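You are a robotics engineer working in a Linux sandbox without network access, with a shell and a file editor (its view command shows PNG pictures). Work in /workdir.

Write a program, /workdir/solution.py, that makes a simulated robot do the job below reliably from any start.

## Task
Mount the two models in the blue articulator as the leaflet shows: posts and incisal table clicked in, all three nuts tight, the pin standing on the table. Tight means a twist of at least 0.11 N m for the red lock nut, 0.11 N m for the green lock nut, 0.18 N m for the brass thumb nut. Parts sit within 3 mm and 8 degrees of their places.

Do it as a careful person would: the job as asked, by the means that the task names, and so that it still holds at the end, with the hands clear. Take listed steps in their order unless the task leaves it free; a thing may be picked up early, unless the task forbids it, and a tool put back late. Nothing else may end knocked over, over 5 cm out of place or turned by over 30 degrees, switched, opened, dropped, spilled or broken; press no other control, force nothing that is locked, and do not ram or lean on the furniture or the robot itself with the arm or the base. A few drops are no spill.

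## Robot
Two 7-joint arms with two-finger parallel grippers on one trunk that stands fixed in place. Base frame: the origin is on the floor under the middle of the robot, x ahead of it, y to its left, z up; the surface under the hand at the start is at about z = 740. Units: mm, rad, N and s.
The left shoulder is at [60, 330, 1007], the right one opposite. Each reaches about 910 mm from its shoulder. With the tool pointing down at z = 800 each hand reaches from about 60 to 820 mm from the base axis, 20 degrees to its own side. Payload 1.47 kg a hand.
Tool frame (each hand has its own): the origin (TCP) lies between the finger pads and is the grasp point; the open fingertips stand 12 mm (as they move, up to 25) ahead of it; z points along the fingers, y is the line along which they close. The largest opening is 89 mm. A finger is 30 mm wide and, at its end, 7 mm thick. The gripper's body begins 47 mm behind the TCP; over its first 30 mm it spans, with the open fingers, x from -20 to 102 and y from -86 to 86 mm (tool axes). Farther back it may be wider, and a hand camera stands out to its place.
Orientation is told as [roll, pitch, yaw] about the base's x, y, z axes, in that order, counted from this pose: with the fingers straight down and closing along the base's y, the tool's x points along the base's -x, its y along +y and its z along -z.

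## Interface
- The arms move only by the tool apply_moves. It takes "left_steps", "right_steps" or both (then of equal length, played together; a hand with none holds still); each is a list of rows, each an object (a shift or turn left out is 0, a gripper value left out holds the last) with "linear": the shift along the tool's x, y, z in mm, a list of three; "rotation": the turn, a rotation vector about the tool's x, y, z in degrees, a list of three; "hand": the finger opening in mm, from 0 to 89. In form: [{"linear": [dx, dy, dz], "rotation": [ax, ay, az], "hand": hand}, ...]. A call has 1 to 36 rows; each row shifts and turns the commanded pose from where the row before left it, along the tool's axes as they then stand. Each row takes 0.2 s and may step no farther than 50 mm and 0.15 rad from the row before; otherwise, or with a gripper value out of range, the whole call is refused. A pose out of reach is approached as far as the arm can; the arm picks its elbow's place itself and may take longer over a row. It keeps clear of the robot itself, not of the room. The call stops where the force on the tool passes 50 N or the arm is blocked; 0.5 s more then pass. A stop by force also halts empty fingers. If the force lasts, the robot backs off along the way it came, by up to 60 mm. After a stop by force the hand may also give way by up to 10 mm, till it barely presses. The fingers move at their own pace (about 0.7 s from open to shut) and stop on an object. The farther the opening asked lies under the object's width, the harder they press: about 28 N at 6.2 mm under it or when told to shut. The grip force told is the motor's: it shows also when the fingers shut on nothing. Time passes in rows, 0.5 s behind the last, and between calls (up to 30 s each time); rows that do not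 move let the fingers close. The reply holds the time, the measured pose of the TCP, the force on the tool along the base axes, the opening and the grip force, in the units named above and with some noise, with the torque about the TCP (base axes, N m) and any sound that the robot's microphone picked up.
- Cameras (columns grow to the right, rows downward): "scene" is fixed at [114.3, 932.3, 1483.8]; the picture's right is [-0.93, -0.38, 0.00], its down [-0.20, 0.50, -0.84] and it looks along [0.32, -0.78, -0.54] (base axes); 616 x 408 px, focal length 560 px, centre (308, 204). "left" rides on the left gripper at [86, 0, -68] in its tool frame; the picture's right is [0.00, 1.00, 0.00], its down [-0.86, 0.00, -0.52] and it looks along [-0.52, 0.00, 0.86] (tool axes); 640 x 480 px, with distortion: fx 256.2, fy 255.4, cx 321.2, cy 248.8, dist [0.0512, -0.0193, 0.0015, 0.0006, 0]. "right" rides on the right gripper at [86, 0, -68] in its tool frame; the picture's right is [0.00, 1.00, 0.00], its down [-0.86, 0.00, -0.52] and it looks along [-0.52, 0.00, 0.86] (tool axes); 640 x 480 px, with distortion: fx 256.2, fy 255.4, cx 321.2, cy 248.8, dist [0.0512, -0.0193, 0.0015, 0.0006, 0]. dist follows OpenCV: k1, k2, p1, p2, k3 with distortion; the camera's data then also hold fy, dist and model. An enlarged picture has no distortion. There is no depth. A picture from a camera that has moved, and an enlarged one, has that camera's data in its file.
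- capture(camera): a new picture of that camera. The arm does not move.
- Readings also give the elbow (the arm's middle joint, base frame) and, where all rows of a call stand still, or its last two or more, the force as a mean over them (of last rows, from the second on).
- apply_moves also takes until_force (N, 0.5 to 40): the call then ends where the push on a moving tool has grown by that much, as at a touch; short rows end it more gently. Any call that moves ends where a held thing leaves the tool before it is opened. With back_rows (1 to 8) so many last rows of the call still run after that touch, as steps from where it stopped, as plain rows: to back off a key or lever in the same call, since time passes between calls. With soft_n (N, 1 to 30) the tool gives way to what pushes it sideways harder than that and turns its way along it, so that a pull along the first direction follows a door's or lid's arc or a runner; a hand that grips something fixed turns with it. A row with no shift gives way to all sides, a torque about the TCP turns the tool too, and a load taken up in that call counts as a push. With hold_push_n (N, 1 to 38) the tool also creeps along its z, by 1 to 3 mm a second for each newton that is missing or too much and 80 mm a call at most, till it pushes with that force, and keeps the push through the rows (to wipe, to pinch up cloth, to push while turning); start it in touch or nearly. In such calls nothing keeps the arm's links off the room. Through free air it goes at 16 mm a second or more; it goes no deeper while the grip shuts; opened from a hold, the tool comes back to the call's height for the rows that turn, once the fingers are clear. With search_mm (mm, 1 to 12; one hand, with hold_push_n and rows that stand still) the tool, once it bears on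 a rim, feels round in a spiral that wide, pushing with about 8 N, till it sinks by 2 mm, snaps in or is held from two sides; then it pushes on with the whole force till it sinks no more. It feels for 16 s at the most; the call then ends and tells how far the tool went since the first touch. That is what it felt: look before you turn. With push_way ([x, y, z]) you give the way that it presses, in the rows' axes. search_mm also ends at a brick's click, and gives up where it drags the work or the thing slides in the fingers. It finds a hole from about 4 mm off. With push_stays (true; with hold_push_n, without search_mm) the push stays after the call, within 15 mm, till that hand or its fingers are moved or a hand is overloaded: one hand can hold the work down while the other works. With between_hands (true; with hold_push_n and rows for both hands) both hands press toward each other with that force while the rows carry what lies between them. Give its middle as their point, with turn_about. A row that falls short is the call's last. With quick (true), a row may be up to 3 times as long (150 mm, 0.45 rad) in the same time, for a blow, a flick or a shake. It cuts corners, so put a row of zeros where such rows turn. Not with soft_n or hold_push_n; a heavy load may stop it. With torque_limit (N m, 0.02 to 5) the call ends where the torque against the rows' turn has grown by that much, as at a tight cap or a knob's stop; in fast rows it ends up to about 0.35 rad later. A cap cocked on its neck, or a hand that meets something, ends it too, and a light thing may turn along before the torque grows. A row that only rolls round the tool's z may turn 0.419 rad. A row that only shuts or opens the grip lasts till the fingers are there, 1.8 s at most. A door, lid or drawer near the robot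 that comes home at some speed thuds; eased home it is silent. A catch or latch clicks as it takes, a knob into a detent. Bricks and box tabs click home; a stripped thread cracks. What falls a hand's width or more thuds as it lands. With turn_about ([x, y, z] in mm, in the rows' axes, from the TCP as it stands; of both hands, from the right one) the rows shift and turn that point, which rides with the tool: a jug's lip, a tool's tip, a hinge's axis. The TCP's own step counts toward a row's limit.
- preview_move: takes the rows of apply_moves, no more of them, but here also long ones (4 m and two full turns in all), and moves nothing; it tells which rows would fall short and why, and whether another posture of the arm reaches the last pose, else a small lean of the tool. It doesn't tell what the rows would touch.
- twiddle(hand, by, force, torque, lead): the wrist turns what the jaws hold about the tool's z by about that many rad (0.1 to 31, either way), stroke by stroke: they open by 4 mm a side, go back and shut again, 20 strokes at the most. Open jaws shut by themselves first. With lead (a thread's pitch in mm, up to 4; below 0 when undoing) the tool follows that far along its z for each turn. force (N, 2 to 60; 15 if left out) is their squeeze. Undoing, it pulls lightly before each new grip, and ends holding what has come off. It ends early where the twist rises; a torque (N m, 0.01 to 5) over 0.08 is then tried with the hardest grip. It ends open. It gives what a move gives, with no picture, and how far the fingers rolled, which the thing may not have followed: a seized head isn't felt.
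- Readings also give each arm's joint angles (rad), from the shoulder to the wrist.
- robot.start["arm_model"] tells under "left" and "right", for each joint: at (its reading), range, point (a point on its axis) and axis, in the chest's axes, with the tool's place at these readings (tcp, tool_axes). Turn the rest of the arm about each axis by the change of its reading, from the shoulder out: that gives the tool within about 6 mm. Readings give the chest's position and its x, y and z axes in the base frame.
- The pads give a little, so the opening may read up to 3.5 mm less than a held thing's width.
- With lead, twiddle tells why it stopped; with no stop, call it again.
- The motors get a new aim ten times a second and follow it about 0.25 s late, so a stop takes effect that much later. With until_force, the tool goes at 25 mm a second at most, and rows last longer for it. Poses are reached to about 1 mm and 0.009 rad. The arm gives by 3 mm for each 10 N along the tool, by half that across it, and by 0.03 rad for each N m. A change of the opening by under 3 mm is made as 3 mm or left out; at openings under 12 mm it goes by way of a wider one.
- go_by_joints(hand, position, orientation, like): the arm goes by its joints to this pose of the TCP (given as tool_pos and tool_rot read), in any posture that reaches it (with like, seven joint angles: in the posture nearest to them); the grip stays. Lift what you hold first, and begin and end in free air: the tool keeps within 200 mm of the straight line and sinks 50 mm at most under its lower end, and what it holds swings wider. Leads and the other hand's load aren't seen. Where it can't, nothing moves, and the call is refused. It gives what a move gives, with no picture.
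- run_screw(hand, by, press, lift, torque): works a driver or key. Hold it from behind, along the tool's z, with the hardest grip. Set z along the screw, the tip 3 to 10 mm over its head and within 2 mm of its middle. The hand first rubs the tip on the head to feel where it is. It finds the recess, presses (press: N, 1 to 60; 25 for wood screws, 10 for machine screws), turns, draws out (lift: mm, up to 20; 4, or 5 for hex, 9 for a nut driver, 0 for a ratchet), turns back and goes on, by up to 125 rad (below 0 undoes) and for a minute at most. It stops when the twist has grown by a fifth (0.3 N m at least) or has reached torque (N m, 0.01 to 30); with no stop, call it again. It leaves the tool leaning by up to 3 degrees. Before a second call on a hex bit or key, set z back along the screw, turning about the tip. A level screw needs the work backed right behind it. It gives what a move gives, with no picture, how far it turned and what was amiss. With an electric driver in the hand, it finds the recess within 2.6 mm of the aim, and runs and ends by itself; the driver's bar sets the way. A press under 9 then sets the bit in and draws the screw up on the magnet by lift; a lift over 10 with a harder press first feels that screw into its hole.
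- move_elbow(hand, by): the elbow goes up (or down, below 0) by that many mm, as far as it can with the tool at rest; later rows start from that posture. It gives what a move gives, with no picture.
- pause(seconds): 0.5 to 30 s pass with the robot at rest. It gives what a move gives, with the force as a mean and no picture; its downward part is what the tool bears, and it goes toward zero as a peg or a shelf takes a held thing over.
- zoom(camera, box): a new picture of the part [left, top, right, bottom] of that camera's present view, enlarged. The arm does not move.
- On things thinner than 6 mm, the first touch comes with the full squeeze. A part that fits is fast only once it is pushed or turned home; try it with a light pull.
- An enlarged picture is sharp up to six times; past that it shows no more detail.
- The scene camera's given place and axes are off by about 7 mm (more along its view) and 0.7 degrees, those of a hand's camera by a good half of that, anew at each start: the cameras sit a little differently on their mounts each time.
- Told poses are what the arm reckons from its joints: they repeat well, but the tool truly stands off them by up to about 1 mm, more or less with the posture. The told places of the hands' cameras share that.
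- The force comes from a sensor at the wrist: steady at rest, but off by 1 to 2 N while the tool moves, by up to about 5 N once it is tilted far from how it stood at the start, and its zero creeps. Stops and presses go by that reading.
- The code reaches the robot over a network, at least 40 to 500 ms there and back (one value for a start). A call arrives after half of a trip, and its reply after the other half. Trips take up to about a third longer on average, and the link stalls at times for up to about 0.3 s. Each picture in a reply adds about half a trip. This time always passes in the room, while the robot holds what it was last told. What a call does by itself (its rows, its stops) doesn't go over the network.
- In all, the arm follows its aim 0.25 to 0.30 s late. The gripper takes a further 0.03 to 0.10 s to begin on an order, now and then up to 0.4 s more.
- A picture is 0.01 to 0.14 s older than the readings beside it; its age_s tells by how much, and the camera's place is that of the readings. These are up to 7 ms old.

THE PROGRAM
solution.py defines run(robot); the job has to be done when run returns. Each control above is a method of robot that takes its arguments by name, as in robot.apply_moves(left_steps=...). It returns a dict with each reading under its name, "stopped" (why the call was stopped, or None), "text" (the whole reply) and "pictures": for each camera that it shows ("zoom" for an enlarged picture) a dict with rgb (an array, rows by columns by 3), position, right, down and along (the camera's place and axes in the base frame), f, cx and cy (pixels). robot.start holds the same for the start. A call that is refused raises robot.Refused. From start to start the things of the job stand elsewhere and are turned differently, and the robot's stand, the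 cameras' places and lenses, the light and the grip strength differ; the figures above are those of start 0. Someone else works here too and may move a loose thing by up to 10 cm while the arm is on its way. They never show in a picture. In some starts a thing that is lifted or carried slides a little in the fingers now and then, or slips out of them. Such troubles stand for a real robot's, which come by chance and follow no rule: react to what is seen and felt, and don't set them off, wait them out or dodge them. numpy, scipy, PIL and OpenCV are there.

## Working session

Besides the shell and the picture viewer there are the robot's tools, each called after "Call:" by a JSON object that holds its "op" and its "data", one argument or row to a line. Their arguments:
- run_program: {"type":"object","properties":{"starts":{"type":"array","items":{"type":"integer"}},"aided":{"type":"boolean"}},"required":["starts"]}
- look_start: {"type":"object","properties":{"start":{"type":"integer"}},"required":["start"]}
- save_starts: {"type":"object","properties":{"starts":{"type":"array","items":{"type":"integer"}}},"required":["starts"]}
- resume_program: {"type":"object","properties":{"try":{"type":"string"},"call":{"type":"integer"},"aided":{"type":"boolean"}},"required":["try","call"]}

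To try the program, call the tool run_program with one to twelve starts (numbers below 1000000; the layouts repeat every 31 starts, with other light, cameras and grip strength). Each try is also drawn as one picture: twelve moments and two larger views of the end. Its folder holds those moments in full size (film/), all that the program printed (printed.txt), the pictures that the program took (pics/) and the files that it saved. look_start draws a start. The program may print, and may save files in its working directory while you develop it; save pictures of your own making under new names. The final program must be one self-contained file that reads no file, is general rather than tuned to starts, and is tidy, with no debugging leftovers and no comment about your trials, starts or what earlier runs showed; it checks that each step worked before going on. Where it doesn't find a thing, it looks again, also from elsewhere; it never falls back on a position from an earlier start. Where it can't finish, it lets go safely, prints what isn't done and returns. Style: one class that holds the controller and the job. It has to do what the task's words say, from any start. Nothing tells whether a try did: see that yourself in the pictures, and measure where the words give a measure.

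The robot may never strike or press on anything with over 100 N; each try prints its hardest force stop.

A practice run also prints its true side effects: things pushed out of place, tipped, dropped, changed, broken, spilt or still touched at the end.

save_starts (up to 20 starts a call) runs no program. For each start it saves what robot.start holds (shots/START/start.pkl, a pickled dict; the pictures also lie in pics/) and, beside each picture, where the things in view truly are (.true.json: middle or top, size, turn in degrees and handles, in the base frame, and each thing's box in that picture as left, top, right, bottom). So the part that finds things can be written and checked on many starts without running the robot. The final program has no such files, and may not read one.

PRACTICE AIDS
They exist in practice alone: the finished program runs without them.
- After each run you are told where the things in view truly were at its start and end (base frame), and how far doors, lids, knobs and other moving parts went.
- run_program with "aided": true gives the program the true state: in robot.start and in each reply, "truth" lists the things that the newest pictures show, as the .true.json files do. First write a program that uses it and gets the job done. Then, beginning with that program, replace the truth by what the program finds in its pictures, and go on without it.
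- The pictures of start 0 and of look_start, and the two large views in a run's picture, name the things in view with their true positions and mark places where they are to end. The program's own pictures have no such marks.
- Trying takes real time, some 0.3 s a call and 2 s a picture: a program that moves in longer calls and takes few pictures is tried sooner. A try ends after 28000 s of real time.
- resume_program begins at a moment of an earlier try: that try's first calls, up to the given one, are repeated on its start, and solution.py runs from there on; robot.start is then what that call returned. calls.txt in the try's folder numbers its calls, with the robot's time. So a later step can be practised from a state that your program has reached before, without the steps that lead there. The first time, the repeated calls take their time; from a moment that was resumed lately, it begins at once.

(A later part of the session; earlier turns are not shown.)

View /tmp/m.png

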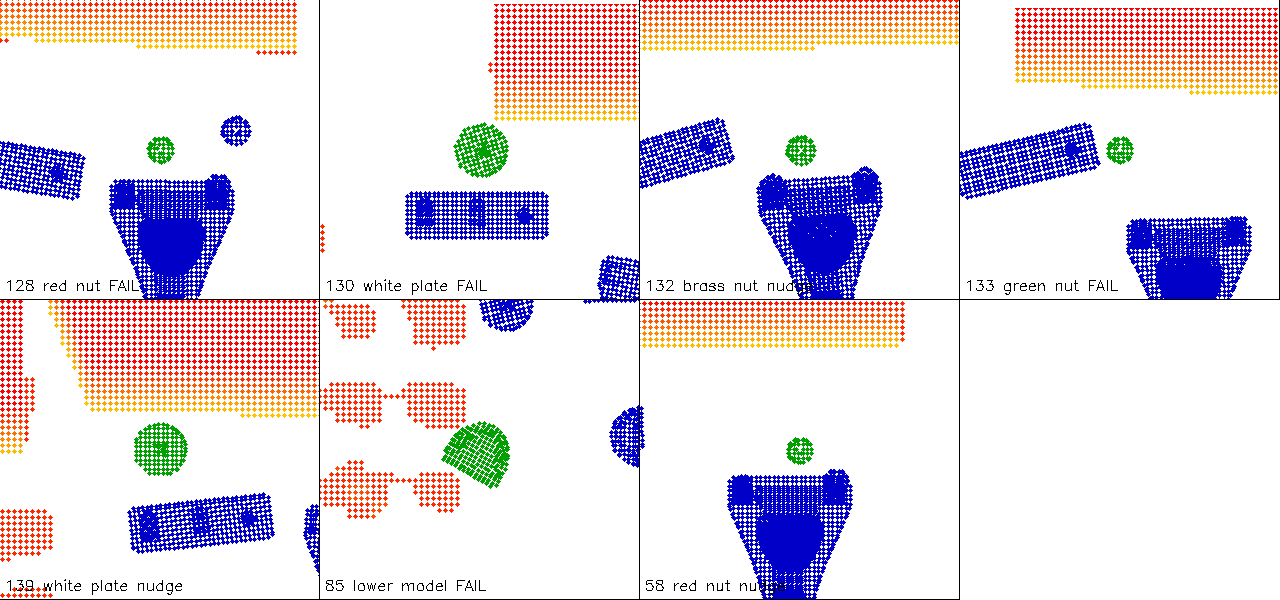

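```bash
cd /workdir && ls && wc -l src/* && cat build.sh
```

```text
__pycache__
build.sh
dev
pics
runs
shots
solution.py
solution_v5.py
solution_v6.py
src
src_v1
src_v2
src_v3
src_v4
src_v5
src_v6
src_v7
start0
tools_layout.py
   483 src/a_geo.py
   246 src/b_parts.py
   986 src/c_job.py
   142 src/d_dev.py
     4 src/e_run.py
  1861 total
#!/bin/bash
# usage: build.sh [experiment.py]
cd /workdir
if [ -n "$1" ]; then cat src/a_geo.py src/b_parts.py src/c_*.py src/d_dev.py "$1" > solution.py; else cat src/a_geo.py src/b_parts.py src/c_*.py src/e_run.py > solution.py; fi
python3 -m py_compile solution.py
```

```bash
cd /workdir && cat src/c_job.py | head -520
```

```text
GOOD, FAIR = 0.38, 0.3  # shares of a model's edges that a sure and a likely fit meet


class Articulator:
    """The controller of both arms, and the job."""

    def __init__(self, robot):
        self.robot = robot
        self.reading = dict(robot.start)
        self.parts = make_parts()
        self.aim = {hand: self.tool(hand) for hand in SIDE}
        self.mount = {hand: MOUNT for hand in SIDE}
        self.shoulder = {hand: np.add(robot.start['chest position'], robot.start['arm_model'][hand]['point'][0])
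                         for hand in SIDE}
        self.lens = {hand: robot.start['pictures'][hand] for hand in SIDE}
        self.parked = set()
        self.where = {}
        self.held = None
        self.mounted = []
        self.racked = set(RACKED)
        self.leeway = {name: 2.3 if name in STACK else 3.5 for name in ORDER}
        self.strangers = np.zeros((0, 3))
        self.misses = []
        self.shaken = False
        self.snapped = False
        self.bias = 0.0

    # ------------------------------------------------------------ moving

    def note(self, reply):
        self.reading.update(reply)
        self.snapped |= 'snap' in str(reply.get('heard'))
        return reply

    def tool(self, hand):
        T = np.eye(4)
        T[:3, :3] = Rotation.from_euler('xyz', self.reading[hand + '_tool_rot']).as_matrix()
        T[:3, 3] = self.reading[hand + '_tool_pos']
        return T @ DOWN

    def opening(self, hand):
        return self.reading[hand + '_grip_width']

    def force(self, hand):
        return np.array(self.reading[hand + '_contact_force'], float)

    def holding(self, hand):
        return self.held is not None and self.held.hand == hand

    def play(self, hand, poses, grip=None, rest=0, **options):
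        """Takes the tool through the poses, one a row. Returns why it was stopped, if it was."""
        poses = list(poses) + [poses[-1] if len(poses) else self.aim[hand]] * rest
        for first in range(0, len(poses), 36):
            rows = []
            for T in poses[first:first + 36]:
                step = inv(self.aim[hand]) @ T
                rows.append({'linear': step[:3, 3].tolist(), 'rotation': (turn_of(step) / DEG).tolist()})
                self.aim[hand] = T
            if grip is not None:
                rows[0]['hand'] = float(np.clip(grip, 0, 89))
            stopped = self.note(self.robot.apply_moves(**{hand + '_steps': rows}, **options))['stopped']
            distance, angle = gap(self.aim[hand], self.tool(hand))
            if stopped or distance > 2 or angle > 0.015 or 'hold_push_n' in options:
                self.aim[hand] = self.tool(hand)
            if stopped or (distance > 6 or angle > 0.06) and 'hold_push_n' not in options:
                return stopped or 'fell short'
        return None

    def line(self, hand, goal, step=40.0, **options):
        return self.play(hand, between(self.aim[hand], goal, step), **options)

    def approach(self, hand, goal, height):
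        """Sinks to about a height over the goal, taking out the lag that friction leaves in the joints."""
        self.line(hand, self.within_reach(hand, raised(goal, max(height + 4, self.aim[hand][2, 3] - goal[2, 3]))), 15)
        for level in height + np.array([4, 2, 1, 0, -0.5, -1, -1.5]):
            stopped = self.line(hand, raised(goal, level), 4, rest=2, until_force=7)
            if stopped:
                return stopped
            miss, self.bias = inv(raised(goal, level)) @ self.tool(hand), np.clip(self.force(hand)[2], -4, 4)
            if level < height + 3 and np.hypot(*(self.tool(hand) - goal)[:2, 3]) < 0.35:
                break
            self.aim[hand] = raised(goal, level) @ pose(0.6 * miss[:3, 3], 0.6 * turn_of(miss))
        return None

    def grip(self, hand, opening):
        self.play(hand, [], grip=opening, rest=3)

    def slack(self, hand, T):
        """How much farther the arm could stretch at this pose."""
        flange = T[:3, 3] - 247 * T[:3, 2] - self.shoulder[hand]
        along = flange @ T[:3, 2]
        return 631 - np.hypot(along, np.linalg.norm(flange - along * T[:3, 2]) - 76)

    def within_reach(self, hand, T):
        inward = unit((self.shoulder[hand] - T[:3, 3]) * [1, 1, 0])
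        for _ in range(4):
            T = pose(inward * max(0.0, -self.slack(hand, T))) @ T
        return T

    def bearing(self, hand, point):
        return np.arctan2(point[1] - self.shoulder[hand][1], point[0] - self.shoulder[hand][0])

    def wrist(self, hand, T):
        """The wrist's turn, from its stop with the camera toward the shoulder."""
        return wrap(SIDE[hand] * (yaw_of(T) - self.bearing(hand, T[:3, 3])) - 155 * DEG) + 155 * DEG

    def bend(self, hand, T):
        """About the sine of the wrist's bend; to get below zero, the forearm tends to roll over."""
        flange = T[:3, 3] - 247 * T[:3, 2] - self.shoulder[hand]
        span = np.clip(np.linalg.norm(flange), 100, 648)
        pitch = np.arcsin(-unit(flange)[2]) + np.arccos((span ** 2 + 351 ** 2 - 298 ** 2) / (2 * 351 * span))
        return -np.sin(pitch) * T[:3, 2] @ unit(flange * [1, 1, 0]) - np.cos(pitch) * T[2, 2]

    def obstacles(self, *without):
        clouds = [apply(T, self.parts[name].model.cloud) for name, T in self.where.items() if name not in without]
        return np.concatenate(clouds + [self.strangers])

    def distance(self, points, *without):
        """How near the points come to anything, as seen from above."""
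        return cKDTree(self.obstacles(*without)[:, :2]).query(points[:, :2])[0].min()

    def route(self, hand, goal, rise, retreat):
        """Up, across and down, with the wrist turning the way round that its joint allows."""
        start = self.aim[hand]
        turned = self.reading[hand + '_joint angles'][6] + np.pi - 15 * DEG
        first = turned + wrap(self.wrist(hand, start) - turned)
        yaws = [self.bearing(hand, T[:3, 3]) + SIDE[hand] * turn
                for T, turn in ((start, first), (goal, self.wrist(hand, goal)))]
        leans = [flat(yaw=-yaw) @ T for yaw, T in zip(yaws, (start, goal))]
        corners = [start]
        for t in np.linspace(0, 1, 2 + int(max(abs(yaws[1] - yaws[0]) / 0.25, gap(start, goal)[0] / 78))):
            T = flat(yaw=yaws[0] + t * (yaws[1] - yaws[0])) @ leans[0] @ pose(turn=t * turn_of(inv(leans[0]) @ leans[1]))
            T[:3, 3] = start[:3, 3] + t * (goal[:3, 3] - start[:3, 3])
            T[0, 3] -= retreat * min(1.0, 4 * t, 4 - 4 * t)
            if rise:
                T[2, 3] = max(start[2, 3], goal[2, 3]) + rise
            corners.append(self.within_reach(hand, T))
        corners.append(goal)
        return [T for A, B in zip(corners, corners[1:]) if np.dot(gap(A, B), [1, 100]) > 0.01 for T in between(A, B)]

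    def fly(self, hand, goal, grip=None):
        """Goes to a pose in free air, by the lowest route that keeps clear of everything."""
        cloud, opening = self.obstacles(), max(self.opening(hand), grip or 0)
        load = self.holding(hand) and (cKDTree(cloud), apply(self.held.pose, self.parts[self.held.name].model.cloud[::3]))

        def clearance(T):
            free = min(hand_clearance(T, opening, cloud), *heights(T, opening))
            if load:
                points = apply(T, load[1])
                free = min(free, load[0].query(points, distance_upper_bound=40)[0].min(), points[:, 2].min() - TABLE)
            return free

        ends = [(T, clearance(T) - 1) for T in (self.aim[hand], goal)]

        def surplus(T):
            """The clearance beyond what is wanted; next to a cramped start or goal that is less."""
            return clearance(T) - min(18.0, *(free + np.dot(gap(T, end), [0.15, 15]) for end, free in ends))

        best, path = -np.inf, []
        for rise, retreat in ((0, 0), (1, 0), (30, 0), (60, 0), (95, 0), (60, 70), (130, 0), (110, 80), (170, 130)):
            poses = self.route(hand, goal, rise, retreat)
            worst = min((surplus(T) for A, B in zip([self.aim[hand]] + poses, poses) for T in between(A, B, 14, 0.05)),
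                        default=0.0)
            if worst - 0.01 * rise > best:
                best, path = worst - 0.01 * rise, poses
            if worst >= 0:
                break
        stopped = self.play(hand, path, grip=grip, rest=2)
        if not stopped and gap(self.tool(hand), goal)[0] > 1.5:
            stopped = self.line(hand, goal, rest=2)
        return not stopped and np.dot(gap(self.tool(hand), goal), [1, 100]) < 8

    def travel(self, hand, goal, grip=None):
        """Takes a hand to a pose over the work, with the other one out of its way. Tells if it got there."""
        self.park('left' if hand == 'right' else 'right')
        for _ in range(2):
            if self.twisted(hand):
                self.note(self.robot.move_elbow(hand=hand, by=150))
                self.aim[hand] = self.tool(hand)
            if self.twisted(hand, 1.9 if self.holding(hand) else 1.0):
                self.park(hand)
            self.parked.discard(hand)
            arrived = self.fly(hand, goal, grip)
            if not self.twisted(hand, 1.9):
                break
        return arrived

    def twisted(self, hand, limit=1.0):
        return np.abs(np.take(self.reading[hand + '_joint angles'], [2, 4])).max() > limit

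    def park(self, hand):
        """Takes a hand aside and, if its arm has wound itself up, back to a plain posture."""
        rest = tool_pose(self.shoulder[hand] + (400, 200 * SIDE[hand], -20), 120 * DEG * SIDE[hand])
        if hand in self.parked:
            return
        if self.tool(hand)[2, 3] < rest[2, 3] + 40:
            self.fly(hand, rest)
        if self.twisted(hand) or gap(self.tool(hand), rest)[0] > 10:
            try:
                self.note(self.robot.go_by_joints(hand=hand, position=rest[:3, 3].tolist(),
                                                  orientation=[0, 0, yaw_of(rest)], like=PLAIN_POSTURE))
                self.aim[hand] = self.tool(hand)
            except self.robot.Refused:
                self.fly(hand, rest)
        self.parked.add(hand)

    # ------------------------------------------------------------ looking

    def pixels(self, hand, T, points):
        """Where points would lie in the hand camera's whole picture with the tool at T."""
        lens, d = self.lens[hand], apply(inv(T @ self.mount[hand]), points)
        xy = d[:, :2] / np.maximum(d[:, 2:], 1.0)
        r2 = np.minimum((xy ** 2).sum(1, keepdims=True), 2.5)
        return xy * (1 + lens['dist'][0] * r2 + lens['dist'][1] * r2 ** 2) * lens['f'] + [lens['cx'], lens['cy']]

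    def shoot(self, hand, points, margin=0.0, name=None):
        """An enlarged picture of the points and a margin round them, with what could hide the named part in it."""
        T, size = self.tool(hand), np.array(self.lens[hand]['rgb'].shape[1::-1])
        pixels = self.pixels(hand, T, np.concatenate([points + d for d in np.r_[np.eye(3)[:2], -np.eye(3)[:2]] * margin]))
        low, high = pixels.min(0) - 3, pixels.max(0) + 3
        half = size * np.clip(((high - low) / size).max(), 1 / 6, 1) / 2
        middle = np.clip((low + high) / 2, half, size - half)
        area = np.round(np.r_[middle - half, middle + half]).astype(int).tolist()
        picture = self.robot.zoom(camera=hand, box=area)['pictures']['zoom']
        axes = np.stack([picture['right'], picture['down'], picture['along']], 1)
        T[:3, :3] = Rotation.from_matrix(axes @ MOUNT[:3, :3].T).as_matrix()
        carried = {self.held.name: T @ self.held.pose} if self.holding(hand) else {}
        others = [(self.parts[other].model, at) for other, at in {**self.where, **carried}.items()
                  if other != name and np.linalg.norm(at[:2, 3] - points[:, :2].mean(0)) < 200]
        return SimpleNamespace(hand=hand, tool=T, camera=T @ self.mount[hand], f=picture['f'], cx=picture['cx'],
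                               cy=picture['cy'], image=cv2.GaussianBlur(picture['rgb'].astype(np.float32), (0, 0), 1.0),
                               others=[(finger_model(round(self.opening(hand))), T)] + others)

    def wide_view(self, hand):
        view = self.shoot(hand, apply(self.tool(hand), [(0, 0, 200)]), 900)
        view.tones = tones(view)
        return view

    def measure(self, hand, name, guess, span=4.0, swing=6 * DEG, doubt=(0.6, 0.004)):
        """Fits a part within span and swing of a guess; doubt is that in its height and lean."""
        p = self.parts[name]
        shot = self.shoot(hand, apply(guess, p.model.corners), span + 2, name)
        step = max(1.0, span / 9)
        turn = 1.6 * step / np.linalg.norm((p.model.high - p.model.low)[:2] / 2.4)
        count = int(min(swing, np.pi / p.fold) / turn + 0.5) if p.fold else 0
        poses = [about(guess, guess[:3, 3], (0, 0, k * turn)) for k in range(-count, count + 1)]
        spread = (3, 3, doubt[0], doubt[1], doubt[1], 0.1 if p.fold else 1e-4)
        fits = [refine([shot], p.model, T, spread, 1.5 * step)
                for T in search([shot], p.model, poses, lattice(np.eye(3)[:2], span, step), step)]
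        return max(fits, key=lambda fit: fit[1], default=(guess, 0.0)) + (shot,)

    def fit_held(self, shot, guess, span, swing, keep, skews=(0,)):
        """The best fit of the held part, slid by span and swung by swing degrees at most between the pads.

        Returns its worth, which also grows with how much of the part it shows, its pose and its score.
        """
        p, step, closing = self.parts[self.held.name], max(1.0, span / 14), shot.tool[:3, 1]
        pads = apply(shot.tool, (0, 0, fingertip(self.opening(shot.hand)) - self.held.hold.depth / 2))
        poses = [about(guess, pads, (closing * a + np.cross(closing, guess[:3, 2]) * b) * DEG)
                 for a in range(-swing, swing + 1, 3) for b in skews]
        spread = (1, 1, 0.6, 0.03, 0.03, 0.04 if p.fold else 1e-4)
        starts = [guess] + search([shot], p.model, poses, lattice(shot.tool[:3, [0, 2]].T, span, step), step, keep)
        fits = [refine([shot], p.model, T, spread, 2.0) for T in starts]
        return max(((score * shown([shot], p.model, T) ** 0.5 * (1.05 if T is fits[0][0] else 1), T, score)
                    for T, score in fits), key=lambda fit: fit[0])

    def measure_held(self, hand):
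        """Finds how the part sits between the fingers, looking again if it has moved far. Returns the score."""
        name = self.held.name
        skews = range(-8, 9, 2) if self.parts[name].tall else (0,)
        for _ in range(3):
            shot = self.shoot(hand, apply(self.tool(hand) @ self.held.pose, self.parts[name].model.corners), 7, name)
            guess = shot.tool @ self.held.pose
            near = self.fit_held(shot, guess, 6, 12, 3, skews)
            far = self.fit_held(shot, self.fit_held(shot, guess, 21, 27, 6)[1], 5, 12, 3, skews)
            _, T, score = far if far[0] > 1.1 * near[0] else near
            self.held.pose = inv(shot.tool) @ T
            if np.dot(gap(guess, T), [1, 30]) < 4:
                break
        return score

    def go_round(self, hand, points, distance):
        """Stops the hand at up to five poses round the points, from which its camera sees them ahead of the fingers."""
        middle, cloud = (points.min(0) + points.max(0)) / 2, self.obstacles()
        sight = apply(self.mount[hand], (0, -0.17 * distance, 0.985 * distance))
        for turn, tilts in ((25, (-15, -25)), (85, (10, -5, -20)), (150, (0, 20, 35, 50)), (225, (20, 35, 5, 50)),
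                            (295, (-10, 5, -25))):
            for tilt in tilts:
                T = tool_pose(middle, self.bearing(hand, middle) + SIDE[hand] * turn * DEG, tilt * DEG)
                T = self.within_reach(hand, T @ pose(-sight))
                pixels = self.pixels(hand, T, points)
                seen = (pixels > 10).all() and (pixels < (630, 340)).all()
                if seen and 10 * DEG < self.wrist(hand, T) < 320 * DEG and hand_clearance(T, 89, cloud) > 25:
                    if self.travel(hand, T, 89):
                        yield T
                    break

    def calibrate(self, hand):
        """Finds how the camera sits on the hand, from views of the frame all round."""
        frame, shots = self.parts['frame'].model, []
        for _ in self.go_round(hand, apply(self.where['frame'], frame.corners), 240):
            guess = shots[-1].seen if shots else self.where['frame']
            T, _, shot = self.measure(hand, 'frame', guess, 18, 6 * DEG, (5, 0.015))
            shot.seen, score = refine([shot], frame, T, (3, 3, 5, 0.02, 0.02, 0.02))
            shot.edges = find_edges(shot, frame, shot.seen, 0.8)
            shots += [shot] * int(score > 0.4)
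        if len(shots) < 3:
            return False
        start, mount = flat(*shots[0].seen[:2, 3], TABLE, yaw_of(shots[0].seen)), self.mount[hand]

        def errors(x):
            return np.concatenate([edge_errors(s.edges, start @ flat(*x[6:10]),
                                               pose(x[10 + 3 * k:13 + 3 * k]) @ s.tool @ mount @ pose(x[:3], x[3:6]))
                                   for k, s in enumerate(shots)])

        spread = np.r_[4, 4, 5, 0.008, 0.008, 0.008, 20, 20, 0.2, 0.1, np.full(3 * len(shots), 0.25)]
        x = np.zeros(len(spread))
        for tolerance in (15, 5, 1.5, 0.5, 0.3):
            x, score = solve(errors, [s.edges for s in shots], x, spread, tolerance)
        if score > 0.4:
            self.mount[hand], self.where['frame'] = mount @ pose(x[:3], x[3:6]), start @ flat(*x[6:10])
        return score > 0.4

    # ------------------------------------------------------------ finding

    def survey(self, names, everywhere=False):
        """Looks over the table for these parts, first where the first one was. Returns the views, and what is missing."""
        before, quality, views = dict(self.where), dict.fromkeys(names, 0.0), []
        stations = [('left', 420, 150), ('left', 680, 150), ('right', 420, -290), ('right', 680, -290)]
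        if not everywhere and names[0] in before:
            stations.sort(key=lambda s: np.linalg.norm(before[names[0]][:2, 3] - s[1:] - (60, 0)))
        further = [('right', 540, -70), ('left', 540, 330), ('right', 540, -460), ('left', 330, -60)]
        for hand, x, y in stations + further:
            if min(quality.values()) > 0.2 and (len(views) >= len(stations) or not everywhere):
                break
            T = tool_pose((0, 0, 0), np.pi, 27 * DEG)
            T = self.within_reach(hand, pose((x, y, TABLE + 380) - apply(T, self.mount[hand][:3, 3])) @ T)
            if not self.travel(hand, T, None if self.holding(hand) else 89):
                continue
            view = self.wide_view(hand)
            views.append(view)
            for name in names:
                p = self.parts[name]
                for likeness, guess in spots(view, p.model, p.colour, p.fold):
                    if name == 'rack':
                        likeness *= self.rack_signs(view, guess, before)
                    known = quality[name] > 0.3 and gap(guess, self.where[name])[0] < 25
                    taken = not everywhere and name in ORDER and self.distance(guess[None, :3, 3], name) < 8
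                    if likeness > max(0.35, quality[name]) and not known and not taken:
                        swing = 12 * DEG if np.ptp(p.model.corners) > 100 else np.pi
                        T, score, _ = self.measure(hand, name, guess, 16, swing, (3, 0.01))
                        if score > (FAIR if everywhere else GOOD) and likeness * score > quality[name]:
                            quality[name] = likeness * score
                            self.settle(name, self.face_rack(hand, upright(T)) if name == 'rack' else upright(T))
        return views, [name for name in names if not quality[name]]

    def rack_signs(self, view, guess, before):
        """What tells the rack from other white bars: its last place, or else the colours of its posts."""
        if 'rack' in before:
            return 1.5 * (gap(guess, before['rack'])[0] < 190)
        heads = apply(guess, [[(x, y, 71) for x in range(-64, 65, 4) for y in (-12, -4, 4, 12)]])
        masks = [painted(view, self.parts[name].colour).astype(np.float32) for name in POSTS]
        return 0.9 * sum(min(1.0, 30 * sample(mask, project(view, heads)[0]).mean()) for mask in masks)

    def face_rack(self, hand, T):
        """The rack's pose, turned the way round in which the parts that it holds fit best."""
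        for name in self.racked:
            self.where.pop(name, None)
        return max((T, T @ flat(yaw=np.pi)), key=lambda T: sum(
            self.measure(hand, name, T @ RACKED[name], 3, 0)[1] for name in self.racked))

    def settle(self, name, T):
        """Notes where a part stands, and with it what it carries."""
        if name == 'frame':
            self.where.update({rider: T @ inv(self.where[name]) @ self.where[rider] for rider in self.mounted})
        if name == 'rack':
            self.where.update({rider: T @ RACKED[rider] for rider in self.racked})
        self.where[name] = T

    def map_table(self, names):
        """Finds these parts, and takes everything else on the table as something to keep clear of."""
        views, missing = self.survey(names, everywhere=True)
        if missing:
            raise RuntimeError('cannot find the ' + ' or the '.join(missing))
        self.strangers = relief(views, [(self.parts[name].model, self.where[name]) for name in names])

    def hunt(self, name, place):
        """Looks round a place for a part, whichever way up it may lie. Tells if it is found."""
        p, place = self.parts[name], np.r_[place[:2], TABLE]
        hand = max(SIDE, key=lambda hand: self.slack(hand, tool_pose(place, 0)))
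        alike = [(self.parts[other].model, T) for other, T in self.where.items()
                 if other != name and self.parts[other].colour == p.colour]
        alike += [(MOUTH, self.where['rack'] @ RACKED[post]) for post in POSTS if p.colour == 'black']
        views = [self.wide_view(hand) for _ in self.go_round(hand, place + lattice(np.eye(3)[:2], 40, 40), 280)]
        found = lumps(views, p.colour, alike, self.obstacles(name)) if len(views) > 1 else []
        found = [(np.linalg.norm(point - place) - 25 * np.log(size), point) for point, size in found
                 if cKDTree(self.strangers[:, :2]).query(point[:2])[0] > 6]
        for _, point in sorted(found, key=lambda f: f[0])[:3]:
            reach = np.linalg.norm(p.model.corners - p.head, axis=1).max() + 6
            ring = point + np.c_[circle(reach, corners=8), np.zeros(8)]
            shots = [self.shoot(hand, ring, 0, name) for _ in self.go_round(hand, point + 0.6 * (ring - point), 220)]
            shots.sort(key=lambda shot: unit(point - shot.camera[:3, 3])[2])
            T, score = fit_any_way(shots, p.model, p.fold, p.head, point) if len(shots) > 1 else (None, 0.0)
            if score > GOOD:
                self.racked.discard(name)
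                self.where[name] = upright(T) if standing(T) else T
                return True
        return False

    def sight(self, name, fallen):
        """Looks over the table for a standing part. A fallen one may only seem to stand, so it is looked at all round."""
        missing = self.survey([name])[1]
        if fallen and not missing:
            self.hunt(name, self.where[name][:3, 3])
        return not missing

    def find(self, name, fallen=False):
        """Looks for a part that has been moved, on its own or with the rack, or that has fallen."""
        last = apply(self.where[name], self.parts[name].model.middle)
        if name in self.racked:
            self.survey(['rack'])
            if np.linalg.norm(apply(self.where[name], self.parts[name].model.middle) - last) > 6:
                return
        places = sorted(product((450, 690), (-280, 0, 280)), key=lambda place: np.linalg.norm(last[:2] - place))
        ways = [partial(self.hunt, name, place) for place in [last] + places + [last] if name in ORDER]
        if name not in RACKED:
            ways.insert(int(fallen), partial(self.sight, name, fallen))
            ways.append(partial(self.sight, name, fallen))
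        if not any(way() for way in ways):
            raise RuntimeError(f'cannot find the {name}')

    def locate(self, hand, name):
        """Measures a part from where the hand is. Tells if it was there; if not, it is looked for."""
        guess = self.where[name]
        doubt = (0.6, 0.004) if standing(guess) else (0.8, 0.03)
        for span, swing in ((5, 6), (16, 25), (45, 45))[:3 if name == 'frame' else 2 - tumbled(guess)]:
            T, score, _ = self.measure(hand, name, guess, span, swing * DEG, doubt)
            if score > (FAIR if tumbled(guess) else GOOD):
                if not tumbled(guess) or gap(T, guess)[0] >= 2:
                    self.settle(name, upright(T) if standing(guess) else T)
                return True
        self.find(name, tumbled(guess))
        return False

    # ------------------------------------------------------------ choosing a grasp

    def awkwardness(self, hand, T, opening, lift, cloud):
        """What speaks against gripping or letting go at this pose, coming from above; inf if it can't be done."""
        lean, (tips, body) = lean_of(T @ DOWN) / DEG, heights(T, opening)
        if lean > 80 or tips < 0.3 or body < 3:
            return np.inf
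        slack, wrist = min(self.slack(hand, T), self.slack(hand, raised(T, lift))), abs(self.wrist(hand, T) / DEG - 166)
        if slack < 0 or wrist > 156 - max(0.0, lean - 25):
            return np.inf
        cloud = cloud[cloud[:, 2] > TABLE + min(tips, body) - 2]
        free = min(body + 10, *(hand_clearance(raised(T, h), opening, cloud) for h in (0, 8, 20, lift)))
        if free < 1.5:
            return np.inf
        strain = 0.25 * max(0.0, lean - 48) + 0.15 * max(0.0, wrist - 125) + 60 * max(0.0, -self.bend(hand, T))
        return lean / 2 + 60 / free + 30 / (slack + 8) + strain

    def best_target(self, name, hand, hold, G, targets, cloud, limit=np.inf):
        """The cost and pose of the best target for a part in the grasp G, if one comes under the limit."""
        p, best = self.parts[name], (limit, None)
        for target in targets:
            cost = drawback(p, target)
            if cost < best[0]:
                cost += self.awkwardness(hand, target @ G, hold.gape - 1, max(40, p.entry + 8), cloud)
                best = (cost, target) if cost < best[0] else best
        return best

    def plan(self, name, source, targets, ways, limit=np.inf, beside=()):
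        """The handiest hand, and of the ways a hold and grasp, to take a part from its source to a target.

        At the target, the parts named in beside are known to leave room for the fingers.
        """
        clouds = [self.obstacles() if tumbled(source) else self.obstacles(name), self.obstacles(name, *beside)]
        near = [cloud[np.linalg.norm(cloud[:, :2] - T[:2, 3], axis=1) < 340]
                for cloud, T in zip(clouds, [source] + targets)]
        best = None
        for (hold, G), hand in product(ways, SIDE):
            cost = (hand in self.parked) + 0.7 * min(gap(self.aim[hand], source @ G)[1], 1.0)
            opening, least = hold.width + 11 if tumbled(source) else hold.gape + 4, lean_of(source @ G @ DOWN) / DEG / 2
            cost += self.awkwardness(hand, source @ G, opening, 40, near[0]) if cost + least < limit else np.inf
            if cost < limit:
                cost += 30 * sum(np.dot(gap(source @ G, T), [1, 60]) < 16 for T in self.misses)
                more, target = self.best_target(name, hand, hold, squared(hold, G), targets, near[1], limit - cost)
                if target is not None:
                    limit = cost + more
                    best = SimpleNamespace(cost=limit, name=name, hand=hand, hold=hold, grasp=G, opening=opening,
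                                           target=target)
        return best

    def seats(self, name):
        """All the poses that count as a part's seat."""
        fold = self.parts[name].fold or 12
        return [self.where['frame'] @ self.parts[name].seat @ flat(yaw=2 * np.pi * k / fold) for k in range(fold)]

    def nearest_seat(self, name):
        return min(self.seats(name), key=lambda T: gap(T, self.where[name])[1])

    def plan_mounting(self, name, source, tilt):
        """A grasp that takes a part straight to its seat. Of parts that lie tumbled, only tall ones go that way."""
        p = self.parts[name]
        ways = grasps(p.grips, tilt)
        if tumbled(source):
            ways = [(hold, G) for hold in (p.grips + p.spare) * p.tall for hold, G in pinches(hold, source)
                    if lean_of(G @ DOWN) < (tilt + 9) * DEG]
        return self.plan(name, source, self.seats(name), ways, beside=STACK * (name in STACK))

    def plan_righting(self, name):
        """The grasp and the landing at a free place that bring a tumbled part nearest to upright."""
        p, source, best = self.parts[name], self.where[name], None
        for spots, hold in product(islice(self.clearings(name), 4), p.grips + p.spare):
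            ways = pinches(hold, source)
            best = ways and self.plan(name, source, landings(p, hold, spots), ways, best.cost if best else np.inf) or best
        return best

    def plan_moving(self, name, shun):
        """A grasp and a free place for a part: clear of the shunned points, or else one to mount it from."""
```

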